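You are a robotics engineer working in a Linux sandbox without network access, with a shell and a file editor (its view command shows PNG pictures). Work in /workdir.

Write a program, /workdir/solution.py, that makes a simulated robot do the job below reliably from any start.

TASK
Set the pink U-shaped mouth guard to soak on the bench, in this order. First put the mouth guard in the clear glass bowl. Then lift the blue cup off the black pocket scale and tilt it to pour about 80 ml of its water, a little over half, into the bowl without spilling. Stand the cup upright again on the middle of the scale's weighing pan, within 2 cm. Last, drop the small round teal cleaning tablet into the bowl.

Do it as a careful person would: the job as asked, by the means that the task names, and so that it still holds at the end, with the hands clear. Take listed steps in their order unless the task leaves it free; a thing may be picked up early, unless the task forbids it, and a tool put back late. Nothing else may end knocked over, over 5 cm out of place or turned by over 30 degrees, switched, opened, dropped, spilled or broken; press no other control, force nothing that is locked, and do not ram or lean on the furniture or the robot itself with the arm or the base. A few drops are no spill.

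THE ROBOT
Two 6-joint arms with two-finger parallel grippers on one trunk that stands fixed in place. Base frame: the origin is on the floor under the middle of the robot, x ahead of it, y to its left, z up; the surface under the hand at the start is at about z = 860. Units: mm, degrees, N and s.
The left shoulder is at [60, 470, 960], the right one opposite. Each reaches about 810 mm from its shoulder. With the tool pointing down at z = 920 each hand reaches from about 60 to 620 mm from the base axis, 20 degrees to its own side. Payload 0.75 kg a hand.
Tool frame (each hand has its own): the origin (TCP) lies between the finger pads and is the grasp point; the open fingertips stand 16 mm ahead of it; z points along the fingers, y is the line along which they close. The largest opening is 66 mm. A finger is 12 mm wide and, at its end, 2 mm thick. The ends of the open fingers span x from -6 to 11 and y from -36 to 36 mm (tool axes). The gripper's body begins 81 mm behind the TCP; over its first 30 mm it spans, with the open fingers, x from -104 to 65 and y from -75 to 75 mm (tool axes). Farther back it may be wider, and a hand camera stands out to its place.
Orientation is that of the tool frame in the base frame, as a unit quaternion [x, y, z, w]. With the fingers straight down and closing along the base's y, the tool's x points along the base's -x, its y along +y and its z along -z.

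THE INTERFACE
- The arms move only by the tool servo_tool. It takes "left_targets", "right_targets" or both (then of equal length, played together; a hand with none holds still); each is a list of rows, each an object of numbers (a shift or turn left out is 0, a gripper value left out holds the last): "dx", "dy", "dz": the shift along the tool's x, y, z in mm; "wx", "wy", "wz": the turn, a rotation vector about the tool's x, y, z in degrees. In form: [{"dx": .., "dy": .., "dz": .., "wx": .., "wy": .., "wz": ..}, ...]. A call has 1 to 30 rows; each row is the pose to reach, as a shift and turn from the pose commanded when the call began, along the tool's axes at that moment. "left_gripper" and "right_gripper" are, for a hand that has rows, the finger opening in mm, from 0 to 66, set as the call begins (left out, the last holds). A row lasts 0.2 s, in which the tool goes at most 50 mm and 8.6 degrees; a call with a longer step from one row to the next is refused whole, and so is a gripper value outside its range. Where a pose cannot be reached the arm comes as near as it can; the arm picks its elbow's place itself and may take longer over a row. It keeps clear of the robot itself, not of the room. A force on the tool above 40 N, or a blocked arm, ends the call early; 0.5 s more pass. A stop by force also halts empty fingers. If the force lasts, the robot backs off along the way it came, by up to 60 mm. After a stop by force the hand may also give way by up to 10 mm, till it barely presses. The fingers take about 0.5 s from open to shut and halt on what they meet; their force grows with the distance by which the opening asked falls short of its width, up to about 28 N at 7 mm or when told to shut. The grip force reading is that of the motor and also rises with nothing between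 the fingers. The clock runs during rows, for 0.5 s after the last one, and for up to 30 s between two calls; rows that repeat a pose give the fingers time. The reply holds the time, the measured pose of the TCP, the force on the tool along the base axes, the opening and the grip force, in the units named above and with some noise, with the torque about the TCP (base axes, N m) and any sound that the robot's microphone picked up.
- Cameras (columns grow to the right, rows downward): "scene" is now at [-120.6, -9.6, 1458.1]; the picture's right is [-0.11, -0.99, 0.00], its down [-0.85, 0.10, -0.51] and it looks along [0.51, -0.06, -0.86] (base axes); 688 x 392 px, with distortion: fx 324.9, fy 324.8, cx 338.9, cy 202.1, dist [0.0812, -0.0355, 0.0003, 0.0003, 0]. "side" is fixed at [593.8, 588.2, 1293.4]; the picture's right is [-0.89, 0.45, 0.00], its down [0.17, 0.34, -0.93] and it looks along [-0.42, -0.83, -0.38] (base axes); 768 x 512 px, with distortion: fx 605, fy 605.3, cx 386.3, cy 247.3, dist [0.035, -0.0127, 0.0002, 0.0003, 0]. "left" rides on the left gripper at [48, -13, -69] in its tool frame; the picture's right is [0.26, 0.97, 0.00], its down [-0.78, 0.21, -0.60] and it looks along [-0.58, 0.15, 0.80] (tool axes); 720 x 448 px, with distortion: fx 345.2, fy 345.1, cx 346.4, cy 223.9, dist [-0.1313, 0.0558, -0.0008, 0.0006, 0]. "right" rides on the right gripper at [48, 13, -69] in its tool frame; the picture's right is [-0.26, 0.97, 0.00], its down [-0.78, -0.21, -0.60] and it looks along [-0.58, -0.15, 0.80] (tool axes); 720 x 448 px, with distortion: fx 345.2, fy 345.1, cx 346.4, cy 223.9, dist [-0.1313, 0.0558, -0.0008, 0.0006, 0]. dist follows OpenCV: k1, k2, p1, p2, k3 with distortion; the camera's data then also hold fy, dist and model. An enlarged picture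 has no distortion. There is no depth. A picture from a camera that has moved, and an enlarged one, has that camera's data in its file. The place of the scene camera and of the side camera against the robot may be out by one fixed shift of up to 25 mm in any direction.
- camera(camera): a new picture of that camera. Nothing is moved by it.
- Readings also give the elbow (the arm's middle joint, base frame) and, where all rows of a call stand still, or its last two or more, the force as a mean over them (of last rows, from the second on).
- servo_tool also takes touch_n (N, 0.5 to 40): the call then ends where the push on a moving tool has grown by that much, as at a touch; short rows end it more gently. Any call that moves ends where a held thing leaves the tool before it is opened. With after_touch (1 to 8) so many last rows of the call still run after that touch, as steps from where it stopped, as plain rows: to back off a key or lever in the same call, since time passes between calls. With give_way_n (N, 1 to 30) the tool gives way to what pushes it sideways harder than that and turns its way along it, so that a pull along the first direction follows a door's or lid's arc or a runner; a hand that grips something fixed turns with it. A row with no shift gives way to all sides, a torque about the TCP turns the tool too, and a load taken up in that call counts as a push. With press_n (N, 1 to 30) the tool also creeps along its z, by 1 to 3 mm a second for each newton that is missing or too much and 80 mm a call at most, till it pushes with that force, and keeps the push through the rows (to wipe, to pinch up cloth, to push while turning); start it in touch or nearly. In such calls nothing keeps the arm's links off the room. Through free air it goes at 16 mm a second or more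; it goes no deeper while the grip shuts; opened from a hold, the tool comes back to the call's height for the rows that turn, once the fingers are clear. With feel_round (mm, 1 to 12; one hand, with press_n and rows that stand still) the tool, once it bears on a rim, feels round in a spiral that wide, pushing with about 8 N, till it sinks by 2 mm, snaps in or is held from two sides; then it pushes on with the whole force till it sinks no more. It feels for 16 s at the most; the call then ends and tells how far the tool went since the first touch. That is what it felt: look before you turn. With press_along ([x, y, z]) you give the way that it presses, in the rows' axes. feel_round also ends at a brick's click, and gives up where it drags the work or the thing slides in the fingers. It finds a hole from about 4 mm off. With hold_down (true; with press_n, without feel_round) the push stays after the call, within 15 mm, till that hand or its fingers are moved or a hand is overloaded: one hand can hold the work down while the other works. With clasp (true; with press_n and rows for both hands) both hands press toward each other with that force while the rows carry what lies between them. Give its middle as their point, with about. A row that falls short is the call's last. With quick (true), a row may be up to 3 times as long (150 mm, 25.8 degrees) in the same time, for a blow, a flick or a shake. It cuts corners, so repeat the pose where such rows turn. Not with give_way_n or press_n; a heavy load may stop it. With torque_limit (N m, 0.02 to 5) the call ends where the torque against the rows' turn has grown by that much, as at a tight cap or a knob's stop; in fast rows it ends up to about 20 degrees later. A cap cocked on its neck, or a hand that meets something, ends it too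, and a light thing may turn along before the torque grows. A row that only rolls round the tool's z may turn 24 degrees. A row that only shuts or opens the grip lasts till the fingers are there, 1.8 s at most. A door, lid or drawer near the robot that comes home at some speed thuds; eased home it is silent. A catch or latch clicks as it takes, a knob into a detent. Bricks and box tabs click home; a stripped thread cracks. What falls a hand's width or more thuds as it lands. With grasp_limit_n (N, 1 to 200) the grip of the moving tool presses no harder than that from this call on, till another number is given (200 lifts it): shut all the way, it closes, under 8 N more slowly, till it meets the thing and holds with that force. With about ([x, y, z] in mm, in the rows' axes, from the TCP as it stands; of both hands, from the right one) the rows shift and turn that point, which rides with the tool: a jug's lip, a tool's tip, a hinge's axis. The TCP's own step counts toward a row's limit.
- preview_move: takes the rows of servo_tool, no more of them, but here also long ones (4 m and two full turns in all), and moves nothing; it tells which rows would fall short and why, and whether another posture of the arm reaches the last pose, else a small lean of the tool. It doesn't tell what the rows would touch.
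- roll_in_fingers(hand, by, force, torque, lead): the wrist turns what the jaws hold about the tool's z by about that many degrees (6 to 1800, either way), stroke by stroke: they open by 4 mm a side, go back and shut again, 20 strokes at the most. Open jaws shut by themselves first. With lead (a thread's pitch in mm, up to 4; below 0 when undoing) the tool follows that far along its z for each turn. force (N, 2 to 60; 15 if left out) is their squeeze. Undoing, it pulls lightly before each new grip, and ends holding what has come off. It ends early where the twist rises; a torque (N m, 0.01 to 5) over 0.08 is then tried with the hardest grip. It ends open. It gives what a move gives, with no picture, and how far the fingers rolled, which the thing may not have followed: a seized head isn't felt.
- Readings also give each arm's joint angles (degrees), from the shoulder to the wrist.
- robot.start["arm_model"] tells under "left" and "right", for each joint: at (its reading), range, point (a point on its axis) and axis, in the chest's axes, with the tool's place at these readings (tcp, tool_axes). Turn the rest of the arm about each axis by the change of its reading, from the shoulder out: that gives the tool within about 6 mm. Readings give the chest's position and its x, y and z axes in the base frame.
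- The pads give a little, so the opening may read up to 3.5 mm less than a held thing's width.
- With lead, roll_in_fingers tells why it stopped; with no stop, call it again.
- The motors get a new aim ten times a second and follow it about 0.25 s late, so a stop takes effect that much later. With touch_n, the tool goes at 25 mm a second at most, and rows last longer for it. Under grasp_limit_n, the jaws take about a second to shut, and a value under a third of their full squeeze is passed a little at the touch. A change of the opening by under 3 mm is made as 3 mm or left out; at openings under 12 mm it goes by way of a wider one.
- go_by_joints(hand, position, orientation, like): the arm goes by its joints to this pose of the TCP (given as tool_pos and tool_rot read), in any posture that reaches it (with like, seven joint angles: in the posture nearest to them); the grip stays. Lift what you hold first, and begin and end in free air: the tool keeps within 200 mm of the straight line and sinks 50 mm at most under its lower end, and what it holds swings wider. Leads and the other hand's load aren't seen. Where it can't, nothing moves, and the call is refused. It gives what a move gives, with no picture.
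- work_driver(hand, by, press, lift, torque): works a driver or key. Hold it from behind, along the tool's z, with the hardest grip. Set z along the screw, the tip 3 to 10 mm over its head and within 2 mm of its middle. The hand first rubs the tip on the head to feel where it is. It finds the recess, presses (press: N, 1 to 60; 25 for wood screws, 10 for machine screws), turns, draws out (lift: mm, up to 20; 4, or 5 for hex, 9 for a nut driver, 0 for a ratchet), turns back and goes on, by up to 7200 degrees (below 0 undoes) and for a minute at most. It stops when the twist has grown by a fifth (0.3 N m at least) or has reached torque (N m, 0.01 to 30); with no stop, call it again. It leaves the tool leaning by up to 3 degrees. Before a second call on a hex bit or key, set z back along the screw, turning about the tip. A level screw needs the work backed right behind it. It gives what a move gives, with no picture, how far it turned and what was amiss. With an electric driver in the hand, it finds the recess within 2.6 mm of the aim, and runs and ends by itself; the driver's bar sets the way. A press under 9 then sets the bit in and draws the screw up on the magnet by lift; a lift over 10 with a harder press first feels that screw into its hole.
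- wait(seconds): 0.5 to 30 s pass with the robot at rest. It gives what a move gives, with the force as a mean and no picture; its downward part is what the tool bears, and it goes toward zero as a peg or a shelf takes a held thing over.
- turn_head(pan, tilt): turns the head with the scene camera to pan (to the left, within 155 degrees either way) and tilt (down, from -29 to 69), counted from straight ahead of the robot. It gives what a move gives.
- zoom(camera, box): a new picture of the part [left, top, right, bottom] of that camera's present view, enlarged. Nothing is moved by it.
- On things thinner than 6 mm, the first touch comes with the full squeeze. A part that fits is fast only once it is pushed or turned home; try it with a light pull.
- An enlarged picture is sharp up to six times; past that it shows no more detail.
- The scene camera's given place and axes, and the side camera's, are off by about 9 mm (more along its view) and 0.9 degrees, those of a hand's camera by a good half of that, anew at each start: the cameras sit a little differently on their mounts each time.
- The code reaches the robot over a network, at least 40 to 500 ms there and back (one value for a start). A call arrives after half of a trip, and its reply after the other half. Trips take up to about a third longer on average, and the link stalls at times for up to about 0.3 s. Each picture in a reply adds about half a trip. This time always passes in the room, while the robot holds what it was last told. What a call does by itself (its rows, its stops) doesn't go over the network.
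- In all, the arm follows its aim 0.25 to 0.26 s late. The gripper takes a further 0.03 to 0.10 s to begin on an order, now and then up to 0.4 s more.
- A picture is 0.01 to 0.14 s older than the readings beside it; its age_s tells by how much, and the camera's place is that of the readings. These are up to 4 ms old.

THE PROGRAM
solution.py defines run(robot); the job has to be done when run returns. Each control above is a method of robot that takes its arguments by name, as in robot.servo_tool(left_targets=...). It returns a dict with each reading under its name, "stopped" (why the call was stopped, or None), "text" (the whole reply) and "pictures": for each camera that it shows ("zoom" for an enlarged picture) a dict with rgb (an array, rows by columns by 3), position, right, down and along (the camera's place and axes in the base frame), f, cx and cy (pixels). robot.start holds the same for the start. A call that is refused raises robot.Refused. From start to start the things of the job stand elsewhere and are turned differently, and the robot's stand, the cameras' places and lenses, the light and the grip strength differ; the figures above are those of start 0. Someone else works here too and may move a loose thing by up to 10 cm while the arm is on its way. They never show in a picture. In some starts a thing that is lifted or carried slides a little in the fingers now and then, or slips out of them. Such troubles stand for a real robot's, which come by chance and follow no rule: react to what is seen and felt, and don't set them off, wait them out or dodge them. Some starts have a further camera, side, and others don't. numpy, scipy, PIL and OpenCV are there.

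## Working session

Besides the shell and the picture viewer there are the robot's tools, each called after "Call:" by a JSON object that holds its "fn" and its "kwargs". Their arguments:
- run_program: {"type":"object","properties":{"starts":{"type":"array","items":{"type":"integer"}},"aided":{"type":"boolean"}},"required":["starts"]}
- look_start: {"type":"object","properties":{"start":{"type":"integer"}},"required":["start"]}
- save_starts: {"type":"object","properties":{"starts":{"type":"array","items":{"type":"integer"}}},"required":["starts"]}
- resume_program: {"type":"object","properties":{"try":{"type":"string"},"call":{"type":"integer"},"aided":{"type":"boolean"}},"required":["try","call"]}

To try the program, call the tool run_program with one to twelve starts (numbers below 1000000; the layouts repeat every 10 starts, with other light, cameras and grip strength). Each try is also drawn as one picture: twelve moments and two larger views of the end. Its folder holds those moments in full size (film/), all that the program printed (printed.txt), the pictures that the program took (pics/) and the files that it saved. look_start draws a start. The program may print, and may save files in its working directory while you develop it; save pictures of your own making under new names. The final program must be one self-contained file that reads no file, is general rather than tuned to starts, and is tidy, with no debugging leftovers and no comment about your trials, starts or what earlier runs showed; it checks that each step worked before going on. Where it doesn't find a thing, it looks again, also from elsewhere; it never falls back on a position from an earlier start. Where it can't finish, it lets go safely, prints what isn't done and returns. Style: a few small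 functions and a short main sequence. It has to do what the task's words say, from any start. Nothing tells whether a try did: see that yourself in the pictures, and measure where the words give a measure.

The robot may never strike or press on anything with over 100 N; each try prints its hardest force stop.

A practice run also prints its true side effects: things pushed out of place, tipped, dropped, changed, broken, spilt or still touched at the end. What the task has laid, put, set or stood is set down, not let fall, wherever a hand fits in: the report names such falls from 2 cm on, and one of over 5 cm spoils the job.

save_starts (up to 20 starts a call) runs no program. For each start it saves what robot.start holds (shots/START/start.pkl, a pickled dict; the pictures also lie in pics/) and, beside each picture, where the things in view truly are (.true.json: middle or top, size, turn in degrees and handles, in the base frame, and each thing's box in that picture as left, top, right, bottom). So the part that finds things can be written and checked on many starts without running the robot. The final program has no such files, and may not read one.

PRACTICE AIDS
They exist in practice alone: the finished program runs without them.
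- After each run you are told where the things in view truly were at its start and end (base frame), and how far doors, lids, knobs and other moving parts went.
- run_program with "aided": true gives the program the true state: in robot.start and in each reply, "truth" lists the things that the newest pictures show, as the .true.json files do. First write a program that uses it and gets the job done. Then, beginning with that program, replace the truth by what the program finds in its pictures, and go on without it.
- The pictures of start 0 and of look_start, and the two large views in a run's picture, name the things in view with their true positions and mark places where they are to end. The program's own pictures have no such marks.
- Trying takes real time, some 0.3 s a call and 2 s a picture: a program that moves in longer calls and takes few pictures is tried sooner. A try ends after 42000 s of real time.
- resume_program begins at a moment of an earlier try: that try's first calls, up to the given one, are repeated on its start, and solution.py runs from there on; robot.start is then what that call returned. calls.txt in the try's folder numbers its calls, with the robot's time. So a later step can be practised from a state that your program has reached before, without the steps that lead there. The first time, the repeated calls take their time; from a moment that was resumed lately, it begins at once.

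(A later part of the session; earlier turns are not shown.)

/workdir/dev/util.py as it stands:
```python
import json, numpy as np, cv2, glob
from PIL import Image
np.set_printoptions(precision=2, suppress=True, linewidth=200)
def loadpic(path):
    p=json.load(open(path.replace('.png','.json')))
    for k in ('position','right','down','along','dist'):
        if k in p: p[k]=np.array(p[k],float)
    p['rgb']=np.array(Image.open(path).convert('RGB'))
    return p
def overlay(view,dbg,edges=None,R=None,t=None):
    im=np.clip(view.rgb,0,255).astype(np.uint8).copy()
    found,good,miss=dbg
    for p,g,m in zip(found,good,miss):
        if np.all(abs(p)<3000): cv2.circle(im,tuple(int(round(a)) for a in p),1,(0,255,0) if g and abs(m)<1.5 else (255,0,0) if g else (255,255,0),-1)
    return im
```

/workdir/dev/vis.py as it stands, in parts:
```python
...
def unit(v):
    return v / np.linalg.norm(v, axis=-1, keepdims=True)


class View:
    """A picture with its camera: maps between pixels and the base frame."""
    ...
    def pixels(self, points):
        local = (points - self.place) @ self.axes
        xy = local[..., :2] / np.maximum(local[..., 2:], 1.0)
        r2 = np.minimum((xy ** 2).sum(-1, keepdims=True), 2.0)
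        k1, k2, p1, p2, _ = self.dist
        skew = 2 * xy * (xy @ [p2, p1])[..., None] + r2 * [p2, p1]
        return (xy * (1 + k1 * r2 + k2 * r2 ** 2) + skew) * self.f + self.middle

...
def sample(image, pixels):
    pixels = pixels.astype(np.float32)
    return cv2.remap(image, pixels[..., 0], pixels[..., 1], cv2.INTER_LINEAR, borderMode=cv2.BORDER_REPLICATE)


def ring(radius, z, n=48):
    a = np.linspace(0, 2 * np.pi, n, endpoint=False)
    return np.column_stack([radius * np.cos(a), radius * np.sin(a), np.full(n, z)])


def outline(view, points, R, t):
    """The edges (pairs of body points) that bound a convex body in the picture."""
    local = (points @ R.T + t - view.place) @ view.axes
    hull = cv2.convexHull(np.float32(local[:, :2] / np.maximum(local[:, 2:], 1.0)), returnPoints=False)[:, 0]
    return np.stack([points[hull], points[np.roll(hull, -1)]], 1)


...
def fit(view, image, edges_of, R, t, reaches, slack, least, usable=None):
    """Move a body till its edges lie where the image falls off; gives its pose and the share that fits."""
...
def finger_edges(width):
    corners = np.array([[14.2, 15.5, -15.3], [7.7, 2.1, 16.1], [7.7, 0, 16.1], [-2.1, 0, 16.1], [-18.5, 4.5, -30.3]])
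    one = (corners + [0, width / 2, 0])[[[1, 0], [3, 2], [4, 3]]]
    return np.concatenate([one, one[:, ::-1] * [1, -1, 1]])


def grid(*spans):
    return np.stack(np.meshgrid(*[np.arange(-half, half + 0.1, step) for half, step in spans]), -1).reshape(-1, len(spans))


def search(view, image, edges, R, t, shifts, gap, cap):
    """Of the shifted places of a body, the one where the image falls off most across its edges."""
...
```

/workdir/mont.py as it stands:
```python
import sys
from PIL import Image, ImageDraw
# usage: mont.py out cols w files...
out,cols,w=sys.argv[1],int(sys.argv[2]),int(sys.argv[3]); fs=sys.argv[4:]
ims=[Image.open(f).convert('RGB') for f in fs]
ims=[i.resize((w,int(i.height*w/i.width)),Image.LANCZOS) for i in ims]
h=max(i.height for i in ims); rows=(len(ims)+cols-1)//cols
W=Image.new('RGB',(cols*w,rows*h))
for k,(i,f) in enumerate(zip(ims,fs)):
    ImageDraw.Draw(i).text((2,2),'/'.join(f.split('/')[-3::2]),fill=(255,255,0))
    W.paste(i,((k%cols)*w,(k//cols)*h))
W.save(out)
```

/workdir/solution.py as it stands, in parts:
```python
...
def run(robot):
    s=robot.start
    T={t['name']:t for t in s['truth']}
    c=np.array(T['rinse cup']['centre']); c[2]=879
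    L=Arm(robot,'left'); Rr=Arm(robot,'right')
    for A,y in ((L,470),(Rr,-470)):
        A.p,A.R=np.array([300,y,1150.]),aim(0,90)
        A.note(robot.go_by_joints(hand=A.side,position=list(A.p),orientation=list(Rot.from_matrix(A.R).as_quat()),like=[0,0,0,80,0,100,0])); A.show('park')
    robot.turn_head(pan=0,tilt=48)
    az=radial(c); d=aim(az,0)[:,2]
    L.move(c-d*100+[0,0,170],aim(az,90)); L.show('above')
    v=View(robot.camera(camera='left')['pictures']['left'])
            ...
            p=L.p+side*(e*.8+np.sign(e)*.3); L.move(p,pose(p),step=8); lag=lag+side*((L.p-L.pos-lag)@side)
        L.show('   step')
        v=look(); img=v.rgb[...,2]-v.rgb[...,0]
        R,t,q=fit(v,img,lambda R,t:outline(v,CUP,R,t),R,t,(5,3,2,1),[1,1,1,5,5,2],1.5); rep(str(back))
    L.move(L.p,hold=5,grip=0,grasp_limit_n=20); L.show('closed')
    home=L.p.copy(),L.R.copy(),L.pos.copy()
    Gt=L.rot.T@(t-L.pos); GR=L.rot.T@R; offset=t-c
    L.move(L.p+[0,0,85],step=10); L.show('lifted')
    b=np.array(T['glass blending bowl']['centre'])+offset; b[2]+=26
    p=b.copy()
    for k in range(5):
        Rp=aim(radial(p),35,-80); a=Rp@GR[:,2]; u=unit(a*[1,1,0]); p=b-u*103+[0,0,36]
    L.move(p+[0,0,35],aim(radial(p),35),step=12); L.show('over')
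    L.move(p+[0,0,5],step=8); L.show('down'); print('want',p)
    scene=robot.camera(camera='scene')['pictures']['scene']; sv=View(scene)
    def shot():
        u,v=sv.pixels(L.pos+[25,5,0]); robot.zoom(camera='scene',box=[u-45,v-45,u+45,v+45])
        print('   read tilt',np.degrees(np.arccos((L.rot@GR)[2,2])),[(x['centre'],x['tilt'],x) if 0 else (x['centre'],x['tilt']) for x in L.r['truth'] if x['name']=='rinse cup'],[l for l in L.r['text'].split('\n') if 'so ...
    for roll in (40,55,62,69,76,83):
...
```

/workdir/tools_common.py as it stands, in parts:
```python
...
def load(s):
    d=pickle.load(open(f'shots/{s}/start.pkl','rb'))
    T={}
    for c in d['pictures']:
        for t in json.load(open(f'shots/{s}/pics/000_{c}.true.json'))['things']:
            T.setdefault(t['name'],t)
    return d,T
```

```bash
cd /workdir/dev; cat > t2.py <<'E'
from util import *
from vis import *
CUP=np.vstack([ring(36,95),ring(30,0)])
d='../runs/007_start2/pics/'
def toolpose(v,v0,R0,p0):
    R=v.axes@v0.axes.T@R0; return R, v.place-R@R0.T@(v0.place-p0)
import pickle
s=pickle.load(open('../shots/2/start.pkl','rb'))
R0=Rotation.from_quat(s['left_tool_rot']).as_matrix(); p0=np.array(s['left_tool_pos']); v0=View(s['pictures']['left'])
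R1,t1,q=fit(v0,-v0.rgb.mean(2),lambda *_:finger_edges(66),R0,p0,(12,8,4,2,1,.5),[.35]*3+[6]*3,5)
mount=R1.T@v0.axes,R1.T@(v0.place-t1); print(mount[1],q)
R=np.eye(3); t=np.array([376,159,879.]); ims=[]
for i,f in enumerate(['008','010','013','021','023','025','045']):
    v=View(loadpic(d+f+'_left.png')); Rt,pt=toolpose(v,v0,R0,p0); v.axes=Rt@mount[0]; v.place=pt+Rt@mount[1]
    img=v.rgb[...,2]-v.rgb[...,0]
    if f=='045': R,t=Rt@GR,pt+Rt@Gt
    t=search(v,img,outline(v,CUP,R,t),R,t,(grid((48,4),(40,4),(30,15)) if i==0 else grid((12,2),(8,4),(8,8)))@v.axes.T,3,40)
    R,t,q=fit(v,img,lambda R,t:outline(v,CUP,R,t),R,t,(8,5,3,2,1),[3,3,3,20,20,20],1.5)
    GR,Gt=Rt.T@R,Rt.T@(t-pt)
    print(f,t,R[:,2]*57.3,'in tool',Gt+GR[:,2]*20,GR[:,2]*57.3,round(q,2))
    ims.append(overlay(v,fit.debug))
ims.append(ims[0]*0)
Image.fromarray(np.vstack([np.hstack(ims[:4]),np.hstack(ims[4:])])).resize((1920,597)).save('/tmp/m.png')
E
python3 t2.py
```

```text
[ 45.88  -7.86 -66.79] 0.9625
008 [389.92 168.71 871.31] [-1.51 -4.2  57.13] in tool [-33.08  14.75 103.52] [-47.77  -4.24 -31.35] 0.93
010 [380.86 159.51 871.23] [-0.44 -2.87 57.23] in tool [-26.    -9.05  72.67] [-46.41   1.57 -33.57] 0.88
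013 [381.95 160.55 871.63] [-0.61 -2.82 57.23] in tool [-20.83 -10.24  47.8 ] [-45.97   1.57 -34.17] 0.8
021 [381.69 161.33 873.99] [-0.49 -2.98 57.22] in tool [-15.67  -7.8   30.55] [-46.26   1.64 -33.77] 0.57
023 [390.7  158.8  874.65] [-0.71 -2.93 57.22] in tool [-11.56  -1.81  17.88] [-46.2    1.44 -33.86] 0.58
025 [391.22 159.36 875.5 ] [-0.49 -2.99 57.22] in tool [-4.42 -1.02 -2.38] [-46.34   0.09 -33.71] 0.37
045 [ 330.59 -226.36  917.43] [33.35 32.52 33.37] in tool [-3.06  0.29 -1.43] [-46.1    0.22 -34.04] 0.46
```

View /tmp/m.png

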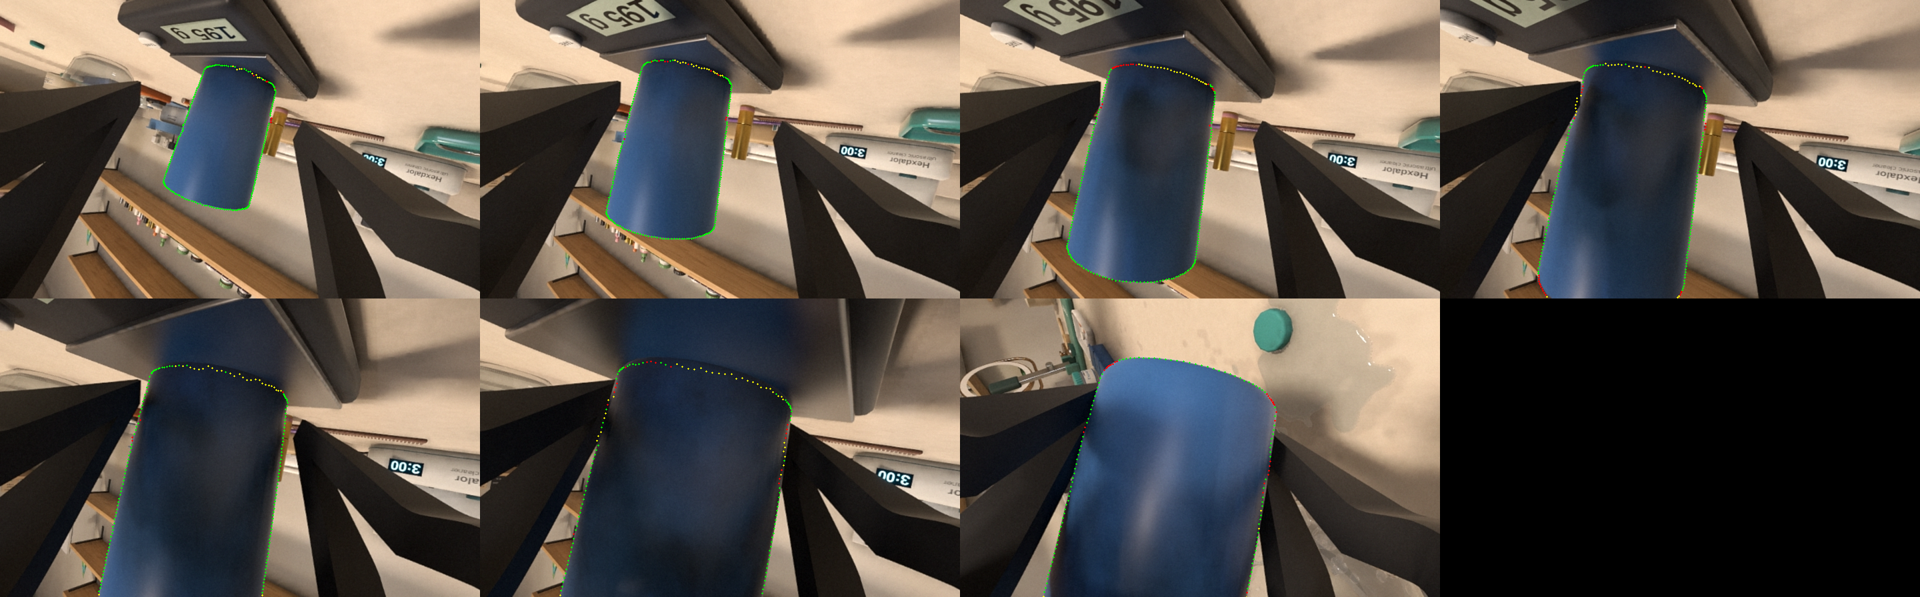

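```bash
cd /workdir; cut -c1-230 runs/006_start0/printed.txt | head -30; sed -n 5,14p runs/007_start2/calls.txt; python3 - <<'E'
import json
for f in ['008','010']:
    print(json.load(open(f'runs/007_start2/pics/{f}_left.json')))
E
```

```text
park t 2.2 cmd [ 300.  470. 1150.] err [ 4.4 -1.1 -4.4] roterr [0.1 1.5 0. ] q [  0.3 -18.5   0.   92.7  -0.1 107.3   0.2] F [13.  -0.8 10.1] w 65.9 0.1
park t 4.2 cmd [ 300. -470. 1150.] err [ 5.3  1.6 -4.4] roterr [-0.   0.9  0.1] q [  0.4 -18.8   0.   92.9   0.  106.8   0.2] F [11.8  0.8  7.5] w 65.9 0.0
above t 8.9 cmd [ 351.4  193.8 1049. ] err [-2.8  5.1 -5.2] roterr [0.9 1.1 0.5] q [43.1  8.   0.  83.   0.1 90.4  0.2] F [-12.4  10.5  -6.5] w 65.9 0.0
mount [ 47.5 -12.6 -66.5] 0.9583333333333334
pre t 12.9 cmd [351.4 193.8 924. ] err [1.1 0.  0.7] roterr [0.5 0.3 0.1] q [ 43.4  -4.    0.  141.9   0.5 -12.4  -0.6] F [ 3.  -0.6  7.9] w 65.9 0.0
first cup [422.4 118.9 874.8] axis in tool [-82.7  -1.1 -56.2] grasp pt in tool [-35.3  -6.8 101. ] q 0.92 truth [[424.0, 125.0, 927.0]]
   step t 15.8 cmd [370.8 165.9 919.1] err [-3.4  4.6 -4.5] roterr [0.5 0.3 0.3] q [ 44.4   1.9   0.  136.2   1.6 -11.1  -2.5] F [-9.   9.4  0.7] w 65.9 0.1
   step t 17.2 cmd [374.5 162.3 923.3] err [-2.8  3.5 -5. ] roterr [0.6 0.4 0.2] q [ 44.4   2.2   0.  134.7   1.6  -9.8  -2.6] F [-8.9 11.1  1.5] w 65.9 0.0
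70 cup [421.6 118.3 876. ] axis in tool [-80.5   0.5 -59.3] grasp pt in tool [-23.8   0.8  68.6] q 0.9 truth [[424.0, 125.0, 927.0]]
   step t 19.9 cmd [391.7 145.2 913. ] err [-4.9  4.1 -6.5] roterr [ 0.9  0.9 -0. ] q [ 44.5   7.4   0.  130.7   0.4 -11.2  -1.3] F [-8.8  7.6  4.4] w 65.9 0.1
   step t 21.2 cmd [393.4 144.8 914.2] err [-5.1  3.4 -6.3] roterr [ 0.7  0.6 -0.3] q [ 44.4   7.5   0.  130.4  -0.1 -11.2  -0.9] F [-10.    8.6   3.2] w 65.9 0.1
   step t 22.4 cmd [393.9 145.2 914.3] err [-5.2  2.6 -5.9] roterr [ 0.7  0.5 -0.4] q [ 44.4   7.5   0.  130.3  -0.4 -11.2  -0.7] F [-10.6   8.3   1.3] w 65.9 0.0
   step t 23.8 cmd [394.1 146.  914.1] err [-4.7  2.4 -5.8] roterr [ 0.7  0.5 -0.5] q [ 44.2   7.5   0.  130.3  -1.1 -11.2  -0.1] F [-10.    8.7   2.3] w 65.9 0.0
45 cup [421.6 119.  875.6] axis in tool [-80.7   0.3 -59. ] grasp pt in tool [-15.7   1.6  42.7] q 0.72 truth [[424.0, 125.0, 927.0]]
   step t 26.1 cmd [400.1 141.  909.3] err [-5.4  2.8 -6.7] roterr [ 0.9  1.  -0.3] q [ 44.2   9.4   0.  128.9  -0.7 -11.5  -0.1] F [-10.1   8.6   3. ] w 65.9 0.1
36 cup [421.3 119.3 877.6] axis in tool [-80.4  -0.1 -59.4] grasp pt in tool [-17.7   1.1  32. ] q 0.62 truth [[424.0, 125.0, 927.0]]
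   step t 28.1 cmd [400.5 141.  912.4] err [-4.7  3.3 -9.9] roterr [ 1.   1.1 -0.1] q [ 44.2   9.5   0.  128.8   0.7 -11.5  -1.3] F [-5.9  8.1 -2.2] w 65.9 0.1
   step t 29.3 cmd [399.9 140.6 914.9] err [ -3.9   4.  -12.8] roterr [1.2 1.4 0.4] q [ 44.2   9.5   0.  128.7   1.3 -11.1  -1.6] F [-5.4  7.  -4.1] w 65.9 0.2
   step t 30.8 cmd [399.2 140.  917.7] err [ -3.9   3.9 -15.9] roterr [1.3 1.6 0.2] q [ 44.2   9.5   0.  128.5   0.4 -10.5  -0.8] F [-2.1  1.5 -5.4] w 65.9 0.1
   step t 32.1 cmd [399.1 139.9 920.8] err [ -4.7   3.7 -19.5] roterr [ 1.8  1.9 -0.2] q [ 44.2   9.5   0.  128.4  -1.  -10.1   0.2] F [-2.3  2.4 -9.9] w 65.9 0.1
36 cup [421.3 119.2 877.4] axis in tool [-79.3  -0.1 -61. ] grasp pt in tool [-19.2   1.4  31.2] q 0.62 truth [[424.0, 125.0, 927.0]]
   step t 34.2 cmd [399.8 140.  924.8] err [ -4.9   3.4 -22.2] roterr [ 1.8  2.  -0.3] q [ 44.2   9.3   0.  128.1  -1.4  -9.4   0.6] F [ -1.7  -0.2 -11.5] w 65.9 0.0
   step t 35.5 cmd [400.  140.2 927. ] err [ -4.9   3.8 -21.4] roterr [ 1.8  2.1 -0.3] q [ 44.1   8.8   0.  128.   -2.1  -8.9   1.2] F [ -2.   -0.3 -12.1] w 65.9 0.0
36 cup [421.5 119.5 877.4] axis in tool [-79.1  -0.2 -61.1] grasp pt in tool [-15.8   1.   33.5] q 0.64 truth [[424.0, 125.0, 927.0]]
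   step t 37.7 cmd [408.9 131.9 923.8] err [-4.1  3.  -5.7] roterr [ 0.3  0.7 -0.1] q [ 44.1   9.1   0.  125.6  -1.6  -8.6   0.9] F [-10.1  10.7   0.3] w 65.9 0.1
   step t 39.1 cmd [408.3 132.6 911.2] err [-1.5  0.3 -0.3] roterr [ 0.2  0.3 -0.2] q [ 44.1  10.6   0.  125.5  -1.5 -10.4   0.7] F [ 0.6 -1.5  7.7] w 65.9 0.0
   step t 40.4 cmd [406.1 134.8 904.4] err [-1. -0. -1.] roterr [ 0.1  0.2 -0.4] q [ 44.1  11.4   0.  126.5  -1.4 -12.2   0.5] F [ 2.3 -3.4  8.2] w 65.9 0.0
24 cup [421.6 119.6 878.2] axis in tool [-81.5  -0.2 -58. ] grasp pt in tool [-8.9  0.6 21.3] q 0.57 truth [[424.0, 125.0, 927.0]]
   step t 42.6 cmd [413.7 127.6 901.2] err [-4.9  3.1 -6.9] roterr [ 0.7  0.9 -0.3] q [ 44.1  13.5   0.  125.2  -1.4 -12.3   0.5] F [-10.8   8.2   4.1] w 65.9 0.1
   step t 43.9 cmd [416.9 125.2 905.9] err [-4.4  2.7 -8. ] roterr [ 0.8  0.9 -0.3] q [ 44.   13.5   0.  124.1  -2.  -11.3   1. ] F [-9.4  8.2  0.6] w 65.9 0.0
5 7.6 s camera
6 10.5 s servo_tool
7 10.6 s camera
8 12.3 s servo_tool
9 12.4 s camera
10 14.1 s servo_tool
11 14.2 s camera
12 15.3 s servo_tool
13 16.1 s servo_tool
14 16.9 s servo_tool
{'position': [236.0, 280.0, 925.8], 'right': [0.5728, 0.7918, -0.2119], 'down': [0.1165, 0.1772, 0.9773], 'along': [0.8113, -0.5845, 0.0092], 'f': 345.2, 'cx': 346.4, 'cy': 223.9, 'fy': 345.1, 'dist': [-0.1313, 0.0558, -0.0008, 0.0006, 0], 'model': 'radial', 'age_s': 0.115}
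{'position': [266.2, 267.5, 920.2], 'right': [0.5899, 0.7959, -0.136], 'down': [0.0991, 0.0958, 0.9904], 'along': [0.8013, -0.5977, -0.0223], 'f': 345.2, 'cx': 346.4, 'cy': 223.9, 'fy': 345.1, 'dist': [-0.1313, 0.0558, -0.0008, 0.0006, 0], 'model': 'radial', 'age_s': 0.105}
```

```bash
cd /workdir/dev; cat > arm.py <<'E'


class Arm:
    """One arm. Its hand keeps to the upright plane through its shoulder: a pose is x, y, z, pitch, roll."""

    def __init__(self, robot, side):
        self.robot, self.side = robot, side
        self.shoulder = np.add(robot.start["chest position"], robot.start["arm_model"][side]["point"][1])
        self.note(robot.start)
        self.goal = None
        view = View(robot.start["pictures"][side])
        R, t, share = fit(view, -view.rgb.mean(2), lambda *_: finger_edges(self.width), self.rot, self.pos,
                          (12, 8, 4, 2, 1, 0.5), [0.35] * 3 + [6] * 3, 5)
        self.mount = R.T @ view.axes, R.T @ (view.place - t)

    def note(self, reply):
        self.reply = reply
        self.pos = np.array(reply[self.side + "_tool_pos"])
        self.rot = Rotation.from_quat(reply[self.side + "_tool_rot"]).as_matrix()
        self.width = reply[self.side + "_width"]

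    def axes(self, place, pitch=-90, roll=0):
        x, y, _ = place - self.shoulder
        return Rotation.from_euler("ZYZ", [np.degrees(np.arctan2(y, x)), 90 + pitch, roll], degrees=True).as_matrix()

    def look(self):
        view = View(self.robot.camera(camera=self.side)["pictures"][self.side])
        view.axes, view.place = self.rot @ self.mount[0], self.pos + self.rot @ self.mount[1]
        return view

    def swing(self, place, pitch=90, roll=0):
        turned = Rotation.from_matrix(self.axes(place, pitch, roll)).as_quat()
        self.note(self.robot.go_by_joints(hand=self.side, position=list(map(float, place)), orientation=list(turned),
                                          like=[0, 0, 0, 80, 0, 100, 0]))
        self.goal = np.array([*place, pitch, roll], float)

    def play(self, poses, grip=None, **options):
        if grip is not None:
            options[self.side + "_gripper"] = grip
        for i in range(0, len(poses), 30):
            R, rows = self.axes(self.goal[:3], *self.goal[3:]), []
            for pose in poses[i:i + 30]:
                spin = Rotation.from_matrix(R.T @ self.axes(pose[:3], *pose[3:])).as_rotvec(degrees=True)
                rows.append(dict(zip(("dx", "dy", "dz", "wx", "wy", "wz"), map(float, [*(pose - self.goal)[:3] @ R, *spin]))))
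            self.note(self.robot.servo_tool(**{self.side + "_targets": rows}, **options))
            self.goal = pose
            if self.reply["stopped"]: print('STOPPED', self.reply["stopped"])

    def move(self, place=None, pitch=None, roll=None, step=25, turn=5, hold=0, **options):
        goal = np.array([*(self.goal[:3] if place is None else place),
                         self.goal[3] if pitch is None else pitch, self.goal[4] if roll is None else roll])
        way = goal - self.goal
        n = int(np.ceil(max(1, np.linalg.norm(way[:3]) / step, np.abs(way[3:]).sum() / turn)))
        self.play([self.goal + way * min(i / n, 1) for i in range(1, n + hold + 1)], **options)

    def show(s,tag=''):
        print(tag,'t',s.reply['time'],'cmd',s.goal,'err',s.pos-s.goal[:3],'q',np.array(s.reply[s.side+'_joint angles'])[[0,1,3,4,5,6]],'w',s.width)
np.set_printoptions(precision=1, suppress=True, linewidth=200)
UP=np.array([0,0,1.])
E
cat > e5.py <<'E'
import pickle,sys
CUP=np.vstack([ring(36,95),ring(30,0)])
def truth(r,name): return [x for x in r['truth'] if x['name']==name]
def see_cup(v,R,t,wide=False):
    img=v.rgb[...,2]-v.rgb[...,0]
    t=search(v,img,outline(v,CUP,R,t),R,t,(grid((48,4),(40,4),(30,15)) if wide else grid((20,2),(8,4),(8,8)))@v.axes.T,3,40)
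    return fit(v,img,lambda R,t:outline(v,CUP,R,t),R,t,(8,5,3,2,1),[3,3,3,20,20,20],1.5)
def run(robot):
    s=robot.start
    T={t['name']:t for t in s['truth']}
    c=np.array(T['rinse cup']['centre']); c[2]=879
    L=Arm(robot,'left'); Rr=Arm(robot,'right')
    L.swing(np.array([300,470,1150.])); Rr.swing(np.array([300,-470,1150.]))
    robot.turn_head(pan=0,tilt=48)
    sv=View(robot.camera(camera='scene')['pictures']['scene'])
    def zoom(p,h=35):
        u,v=sv.pixels(np.array(p,float)); return robot.zoom(camera='scene',box=[u-h,v-h,u+h,v+h])
    zoom(c+[-20,0,20])
    d,side,_=L.axes(c).T
    L.move(c-d*100+[0,0,170]); L.move(c-d*100+[0,0,45],35,step=20)
    R,t,q=see_cup(L.look(),np.eye(3),c,True)
    def rep(tag):
        print(tag,'cup',t,'axis',R[:,2]*57.3,'g in tool',L.rot.T@(t+R[:,2]*20-L.pos),'q',round(q,2),'q1',L.reply['left_joint angles'][0],'lag',L.goal[:3]-L.pos)
    rep('first')
    for back,up in ((70,28),(48,16),(34,9),(16,3),(0,0)):
        d,side,_=L.axes(t).T; a=R[:,2]
        pitch=35+np.degrees(np.arctan2(a@d,a[2])); roll=-np.degrees(np.arcsin(a@side))/np.cos(np.radians(35))
        g=t+a*(20+up)-d*back
        L.move(g+(L.goal[:3]-L.pos),*((pitch,roll) if back>40 else ()),step=8)
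        for k in range(8 if back>30 else 1):
            if back<20: break
            R,t,q=see_cup(L.look(),R,t); rep(str(back))
            e=(t+R[:,2]*20-L.pos)@side
            if abs(e)<(3 if back>60 else 1.2): break
            L.move(L.goal[:3]+side*(e*.8+np.sign(e)*.5),step=2)
    L.move(hold=5,grip=0,grasp_limit_n=20); L.show('closed')
    home=L.goal.copy(),L.pos.copy(); offset=t-c
    Gt=L.rot.T@(t-L.pos); GR=L.rot.T@R
    L.move(L.goal[:3]+[0,0,85],step=10); L.show('lifted')
    R,t,q=see_cup(L.look(),L.rot@GR,L.pos+L.rot@Gt); rep('held'); Gt=L.rot.T@(t-L.pos); GR=L.rot.T@R
    b=np.array(T['glass blending bowl']['centre'])+offset; b[2]+=26
    p=b.copy()
    for k in range(5):
        Rp=L.axes(p,35,-80); a=Rp@GR[:,2]; u=unit(a*[1,1,0]); p=b-u*P['off']+[0,0,P['h']]
    L.move(p+[0,0,35],35,0,step=15); L.show('over')
    zoom(L.pos+[25,5,0],45)
    L.move(p+[0,0,10],35,-45,step=8); L.show('ready'); r=zoom(L.pos+[25,5,0],45)
    print('read tilt',np.degrees(np.arccos((L.rot@GR)[2,2])),[(x['centre'],x['tilt']) for x in truth(r,'rinse cup')],T['glass blending bowl']['centre'])
    pickle.dump((L.goal,L.mount,home,GR,Gt,c,b,sv.place,sv.axes,sv.f,sv.middle,sv.dist),open('state.pkl','wb'))
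    print('STATE',repr([list(np.round(x,4)) for x in (L.goal,home[0],home[1],c,b,GR[:,2])]))
    L.play([np.array([*L.goal[:4],-r]) for r in P['rolls']]); L.show('poured')
    L.move(L.goal[:3]+[0,0,30],35,0,step=10)
    L.move(home[0][:3]+[0,0,70],*home[0][3:],step=15); L.show('back')
    for h in (25,10,0,-4):
        L.move(home[1]+[0,0,h]+(L.goal[:3]-L.pos if h<20 else [0,0,4]),step=5); L.show('lower')
    L.move(hold=3,grip=66); L.show('open')
    L.move(L.goal[:3]-d*90+[0,0,20],step=8); L.show('away')
    L.move(L.goal[:3]-d*30+[0,0,120]); L.move([300,470,1150],90,0)
    zoom(c+[-20,0,20]); zoom(b,50)
E
cat > /workdir/mk.sh <<'E'
#!/bin/bash
cd /workdir; cat dev/vis.py dev/arm.py dev/$1 > solution.py; echo "$2" >> solution.py; python3 -c "import solution"
E
chmod +x /workdir/mk.sh; /workdir/mk.sh e5.py "P=dict(off=95,h=36,rolls=[53,61,69,77,83,83,83,83,83,83,83,75,67,59,51,45])"
```

```text
(no output)
```

Call:
{"fn": "run_program", "kwargs": {"starts": [2], "aided": true}}

```text
start 2: the program ran to its end; ended at 62 s after 40 calls; force stops 0; side effects: none; picture: runs/008_start2/film.png
truly, at the start (base frame, mm): mouth guard middle [246.0, -172.0, 865.0], turned -150.0 degrees; glass blending bowl middle [393.0, -142.0, 885.0], turned 46.0 degrees; rinse cup middle [376.0, 159.0, 927.0], turned -90.0 degrees; pocket scale pan top [376.0, 159.0, 879.0], turned -90.0 degrees; cleaning tablet middle [316.0, -249.0, 864.0], turned -151.0 degrees; tare button middle [312.0, 125.0, 879.0], slid to -0.0 (shut 0.0, open 3.0); pocket scale middle [356.0, 159.0, 869.0], turned -90.0 degrees; battery test button middle [531.0, -289.0, 883.0], slid to -0.0 (shut 0.0, open 3.0); lipstick cap middle [546.0, 117.0, 910.0], turned -90.0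 degrees; lipstick middle [546.0, 117.0, 893.0], turned -90.0 degrees; battery tester middle [564.0, -268.0, 877.0], turned -90.0 degrees; bronzer compact lid middle [546.0, 17.0, 872.0], turned to -0.0 degrees (shut 0.0, open 120.0); sunday morning lid middle [515.0, -383.0, 884.0], turned to -0.0 degrees (shut 0.0, open 110.0); bronzer compact middle [546.0, 17.0, 864.0], turned -90.0 degrees; monday morning lid middle [515.0, -409.0, 884.0], turned to -0.0 degrees (shut 0.0, open 110.0); aa battery middle [624.0, -170.0, 866.0], turned -90.0 degrees
truly, at the end (base frame, mm): mouth guard middle [246.0, -172.0, 865.0], turned -150.0 degrees; glass blending bowl middle [393.0, -142.0, 885.0], turned 46.0 degrees; rinse cup middle [376.0, 156.0, 927.0], turned -90.0 degrees; pocket scale pan top [376.0, 159.0, 879.0], turned -90.0 degrees; cleaning tablet middle [316.0, -249.0, 864.0], turned -151.0 degrees; distilled water bottle cap middle [549.0, 477.0, 1021.0], turned -90.0 degrees; distilled water bottle middle [549.0, 477.0, 943.0], turned -90.0 degrees; wednesday morning lid middle [515.0, -462.0, 884.0], turned to -0.0 degrees (shut 0.0, open 110.0); thursday morning lid middle [515.0, -489.0, 884.0], turned to -0.0 degrees (shut 0.0, open 110.0); tuesday morning lid middle [515.0, -436.0, 884.0], turned to -0.0 degrees (shut 0.0, open 110.0); friday morning lid middle [514.0, -515.0, 884.0], turned to -0.0 degrees (shut 0.0, open 110.0); monday morning lid middle [515.0, -409.0, 884.0], turned to -0.0 degrees (shut 0.0, open 110.0); saturday morning lid middle [514.0, -541.0, 884.0], turned to -0.0 degrees (shut 0.0, open 110.0); sunday morning lid middle [515.0, -383.0, 884.0], turned to -0.0 degrees (shut 0.0, open 110.0); morning pill organizer middle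 [517.0, -462.0, 871.0], turned -90.0 degrees; silver ring middle [520.0, 398.0, 867.0], turned -90.0 degrees
truly, parts that move: tare button slides from 0 (shut) to 3 (open) mm: -0 at the start, -0 to -0 on the way, -0 at the end; battery test button slides from 0 (shut) to 3 (open) mm: -0 at the start, -0 to -0 on the way, -0 at the end; bronzer compact lid turns from 0 (shut) to 120 (open) degrees: -0 at the start, -0 to -0 on the way, -0 at the end; sunday morning lid turns from 0 (shut) to 110 (open) degrees: -0 at the start, -0 to -0 on the way, -0 at the end; monday morning lid turns from 0 (shut) to 110 (open) degrees: -0 at the start, -0 to -0 on the way, -0 at the end; wednesday morning lid turns from 0 (shut) to 110 (open) degrees: -0 at the start, -0 to -0 on the way, -0 at the end; thursday morning lid turns from 0 (shut) to 110 (open) degrees: -0 at the start, -0 to -0 on the way, -0 at the end; tuesday morning lid turns from 0 (shut) to 110 (open) degrees: -0 at the start, -0 to -0 on the way, -0 at the end
.2] g in tool [-26.2   2.   72.1] q 0.87 q1 44.0 lag [ 2.8 -3.4  3.9]
48 cup [381.7 160.7 872.5] axis [-0.6 -3.1 57.2] g in tool [-18.5   3.2  46.8] q 0.77 q1 44.3 lag [ 3.8 -4.1  5.3]
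48 cup [382.  160.8 872.2] axis [-0.7 -3.1 57.2] g in tool [-18.3   2.6  46.4] q 0.77 q1 43.9 lag [ 4.1 -2.9  5.7]
34 cup [381.7 161.5 874.6] axis [-0.7 -3.2 57.2] g in tool [-15.4   2.2  30.7] q 0.65 q1 43.9 lag [ 4.9 -3.3  5.7]
closed t 23.5 cmd [385.3 156.2 899.9  36.7   3.2] err [-3.7  2.6 -5.2] q [ 44.2   7.9 133.    1.3 -13.4  -4.5] w 59.2
lifted t 26.1 cmd [385.3 156.2 984.9  36.7   3.2] err [ -2.    4.2 -23.7] q [ 43.8  -2.  127.1   0.    4.8  -3.3] w 59.2
held cup [383.1 162.2 941.1] axis [ 0.7 -3.7 57.2] g in tool [ 0.3  0.4 -0.2] q 0.41 q1 43.8 lag [ 2.  -4.2 23.7]
over t 32.1 cmd [ 337.6 -212.2  977.6   35.     0. ] err [  0.2   2.5 -17.2] q [67.8 52.5 40.4 -0.3 33.8  0.2] w 59.2
ready t 34.7 cmd [ 337.6 -212.2  952.6   35.   -45. ] err [  0.1   2.  -13.5] q [67.8 53.3 43.1 -0.1 30.2 44.9] w 59.2
read tilt 36.039108176749195 [([342.0, -203.0, 964.0], 39)] [393.0, -142.0, 885.0]
STATE [[np.float64(337.6087), np.float64(-212.1909), np.float64(952.6412), np.float64(35.0), np.float64(-45.0)], [np.float64(385.2927), np.float64(156.2242), np.float64(899.9129), np.float64(36.7099), np.float64(3.1975)], [np.float64(381.6), np.float64(158.8), np.float64(894.7)], [np.float64(376.0), np.float64(159.0), np.float64(879.0)], [np.float64(398.7204), np.float64(-139.4559), np.float64(906.6412)], [np.float64(-0.7999), np.float64(0.0081), np.float64(-0.6001)]]
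poured t 38.8 cmd [ 337.6 -212.2  952.6   35.   -45. ] err [ -0.5   1.9 -15.8] q [67.8 53.4 43.2  0.2 30.2 44.8] w 59.2
back t 46.9 cmd [385.3 156.2 969.9  36.7   3.2] err [ -2.2  -0.6 -17.6] q [ 44.2  -0.4 127.7  -2.    1.9  -1.5] w 59.2
lower t 49.5 cmd [381.6 158.8 923.7  36.7   3.2] err [-0.2  1.  -1.8] q [ 43.9   3.3 132.   -1.1  -7.9  -2.1] w 59.2
lower t 51.0 cmd [381.8 157.8 906.5  36.7   3.2] err [ 0.3  1.4 -2.2] q [ 44.    6.2 132.7   0.4 -11.6  -3.4] w 59.2
lower t 52.0 cmd [381.3 157.4 896.9  36.7   3.2] err [-0.2  1.3 -2.1] q [ 44.2   7.8 133.2   1.  -13.7  -3.9] w 59.2
lower t 52.9 cmd [381.8 157.5 892.8  36.7   3.2] err [-0.  -0.4  1.8] q [ 44.2   8.2 133.3   0.4 -14.8  -3.5] w 58.8
open t 54.3 cmd [381.8 157.5 892.8  36.7   3.2] err [-0.4  0.5 -1.9] q [ 44.2   8.6 133.4   0.4 -14.9  -3.6] w 66.0
away t 57.3 cmd [316.8 219.8 912.8  36.7   3.2] err [ 0.2  0.4 -8.7] q [ 44.3  -7.7 150.3   1.2 -14.7  -4.1] w 66.0
```

```bash
cd /workdir; head -12 runs/008_start2/printed.txt | cut -c1-200; cat runs/008_start2/calls.txt | tr '\n' ';'; python3 mont.py /tmp/m.png 3 600 runs/008_start2/pics/*zoom.png
```

```text
first cup [390.2 168.7 871.3] axis [-1.9 -4.  57.1] g in tool [-32.8  14.1 104.1] q 0.92 q1 44.5 lag [-0.7 -0.6 -1. ]
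70 cup [381.4 159.6 871.7] axis [-0.5 -2.9 57.2] g in tool [-27.2  -4.9  72.4] q 0.88 q1 43.2 lag [ 3.8 -2.5  4.2]
70 cup [381.4 159.8 871.9] axis [-0.6 -3.1 57.2] g in tool [-26.2   2.   72.1] q 0.87 q1 44.0 lag [ 2.8 -3.4  3.9]
48 cup [381.7 160.7 872.5] axis [-0.6 -3.1 57.2] g in tool [-18.5   3.2  46.8] q 0.77 q1 44.3 lag [ 3.8 -4.1  5.3]
48 cup [382.  160.8 872.2] axis [-0.7 -3.1 57.2] g in tool [-18.3   2.6  46.4] q 0.77 q1 43.9 lag [ 4.1 -2.9  5.7]
34 cup [381.7 161.5 874.6] axis [-0.7 -3.2 57.2] g in tool [-15.4   2.2  30.7] q 0.65 q1 43.9 lag [ 4.9 -3.3  5.7]
closed t 23.5 cmd [385.3 156.2 899.9  36.7   3.2] err [-3.7  2.6 -5.2] q [ 44.2   7.9 133.    1.3 -13.4  -4.5] w 59.2
lifted t 26.1 cmd [385.3 156.2 984.9  36.7   3.2] err [ -2.    4.2 -23.7] q [ 43.8  -2.  127.1   0.    4.8  -3.3] w 59.2
held cup [383.1 162.2 941.1] axis [ 0.7 -3.7 57.2] g in tool [ 0.3  0.4 -0.2] q 0.41 q1 43.8 lag [ 2.  -4.2 23.7]
over t 32.1 cmd [ 337.6 -212.2  977.6   35.     0. ] err [  0.2   2.5 -17.2] q [67.8 52.5 40.4 -0.3 33.8  0.2] w 59.2
ready t 34.7 cmd [ 337.6 -212.2  952.6   35.   -45. ] err [  0.1   2.  -13.5] q [67.8 53.3 43.1 -0.1 30.2 44.9] w 59.2
read tilt 36.039108176749195 [([342.0, -203.0, 964.0], 39)] [393.0, -142.0, 885.0]
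1 2.0 s go_by_joints;2 3.8 s go_by_joints;3 5.0 s turn_head;4 5.2 s camera;5 5.3 s zoom;6 8.2 s servo_tool;7 11.0 s servo_tool;8 11.1 s camera;9 13.1 s servo_tool;10 13.2 s camera;11 14.7 s servo_tool;12 14.8 s camera;13 16.2 s servo_tool;14 16.4 s camera;15 17.5 s servo_tool;16 17.6 s camera;17 18.7 s servo_tool;18 18.8 s camera;19 20.1 s servo_tool;20 21.5 s servo_tool;21 23.5 s servo_tool;22 26.1 s servo_tool;23 26.2 s camera;24 32.1 s servo_tool;25 32.2 s zoom;26 34.7 s servo_tool;27 34.8 s zoom;28 38.8 s servo_tool;29 41.2 s servo_tool;30 46.9 s servo_tool;31 49.5 s servo_tool;32 51.0 s servo_tool;33 52.0 s servo_tool;34 52.9 s servo_tool;35 54.3 s servo_tool;36 57.3 s servo_tool;37 59.0 s servo_tool;38 62.0 s servo_tool;39 62.1 s zoom;40 62.2 s zoom;
```

View /tmp/m.png

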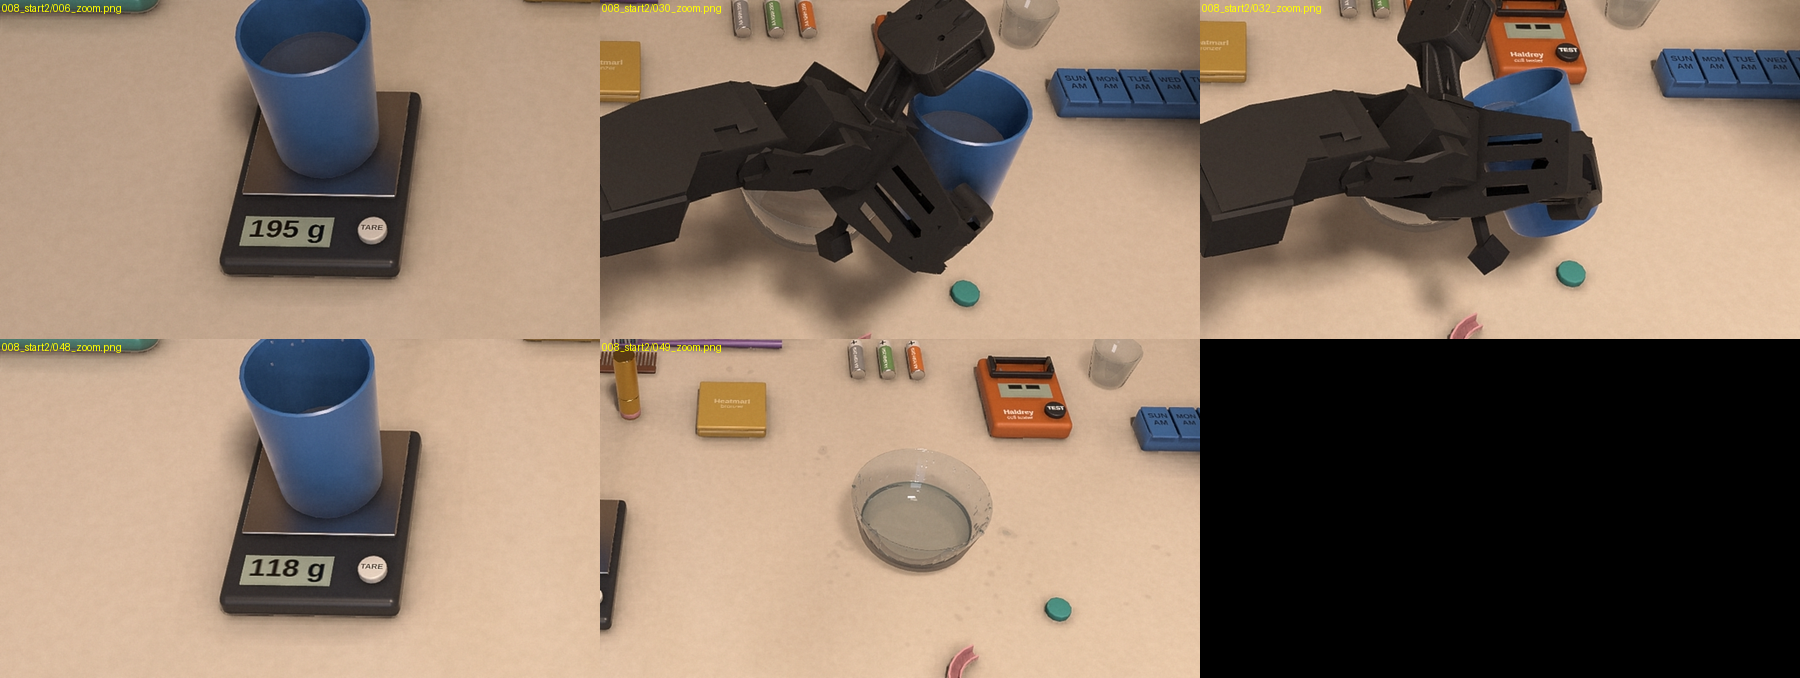

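```bash
cd /workdir; cat > dev/t3.py <<'E'
import sys; sys.path[:0]=['dev','.']
from util import *; from vis import *; from tools_common import load
rows={}
for s in range(20):
    d,T=load(s)
    for cam in ('scene','right'):
        v=View(d['pictures'][cam]); names={t['name'] for t in json.load(open(f'shots/{s}/pics/000_{cam}.true.json'))['things']}
        g=np.c_[grid((120,10),(300,10))+[380,0],np.full(25*61,860)]; px=v.pixels(g); px=px[np.all((px>0)&(px<v.size),1)]
        L=np.log(v.rgb+8); smp=sample(L,px[None])[0]; lum=smp.mean(1); bench=np.median(smp[lum>np.percentile(lum,50)],0)
        L=L-bench
        for n,f in (('mouth guard',[1,-2,1]),('cleaning tablet',[-1,1,0]),('rinse cup',[-1,0,1])):
            if n not in names: continue
            u=v.pixels(np.array(T[n]['centre'])).astype(int); r=int(35*v.f[0]/np.linalg.norm(v.place-T[n]['centre']))
            P=L[max(u[1]-r,0):u[1]+r,max(u[0]-r,0):u[0]+r].reshape(-1,3)
            if len(P)<20: continue
            sc=P@f; k=sc>np.percentile(sc,{'m':88,'c':96,'r':60}[n[0]])
            m=np.median(P[k],0); rows.setdefault((n,cam),[]).append([m[0]-m[1],m[2]-m[1],m.mean(),bench[0]-bench[1],bench[2]-bench[1],bench.mean()])
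for k,r in rows.items():
    r=np.array(r); print(k,len(r)); print('  R-G,B-G,lum, bench..',np.percentile(r,[0,20,50,80,100],axis=0).T.round(2).tolist())
E
python3 dev/t3.py
```

```text
('mouth guard', 'scene') 20
  R-G,B-G,lum, bench.. [[0.21, 0.27, 0.29, 0.31, 0.35], [0.04, 0.08, 0.09, 0.1, 0.12], [-1.07, -0.8, -0.6, -0.48, -0.33], [0.04, 0.11, 0.13, 0.15, 0.19], [-0.2, -0.18, -0.16, -0.15, -0.1], [5.09, 5.15, 5.19, 5.23, 5.29]]
('cleaning tablet', 'scene') 20
  R-G,B-G,lum, bench.. [[-0.69, -0.63, -0.57, -0.52, -0.49], [-0.07, -0.0, 0.03, 0.04, 0.06], [-1.26, -0.99, -0.71, -0.51, -0.45], [0.04, 0.11, 0.13, 0.15, 0.19], [-0.2, -0.18, -0.16, -0.15, -0.1], [5.09, 5.15, 5.19, 5.23, 5.29]]
('rinse cup', 'scene') 20
  R-G,B-G,lum, bench.. [[-0.49, -0.48, -0.46, -0.44, -0.43], [0.44, 0.46, 0.47, 0.5, 0.51], [-0.93, -0.84, -0.78, -0.74, -0.74], [0.04, 0.11, 0.13, 0.15, 0.19], [-0.2, -0.18, -0.16, -0.15, -0.1], [5.09, 5.15, 5.19, 5.23, 5.29]]
('mouth guard', 'right') 20
  R-G,B-G,lum, bench.. [[0.14, 0.31, 0.32, 0.33, 0.35], [0.03, 0.12, 0.12, 0.13, 0.14], [-1.07, -0.85, -0.53, -0.44, -0.27], [0.06, 0.09, 0.12, 0.15, 0.16], [-0.21, -0.18, -0.16, -0.13, -0.09], [4.99, 5.08, 5.17, 5.25, 5.37]]
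('cleaning tablet', 'right') 20
  R-G,B-G,lum, bench.. [[-0.72, -0.72, -0.7, -0.69, -0.68], [0.02, 0.04, 0.05, 0.06, 0.06], [-1.11, -0.97, -0.69, -0.48, -0.37], [0.06, 0.09, 0.12, 0.15, 0.16], [-0.21, -0.18, -0.16, -0.13, -0.09], [4.99, 5.08, 5.17, 5.25, 5.37]]
('rinse cup', 'right') 7
  R-G,B-G,lum, bench.. [[-0.45, -0.41, -0.39, -0.03, -0.02], [0.04, 0.06, 0.43, 0.45, 0.47], [-1.64, -1.57, -0.87, -0.83, -0.73], [0.06, 0.09, 0.11, 0.12, 0.16], [-0.2, -0.18, -0.16, -0.13, -0.09], [5.05, 5.08, 5.14, 5.17, 5.32]]
```

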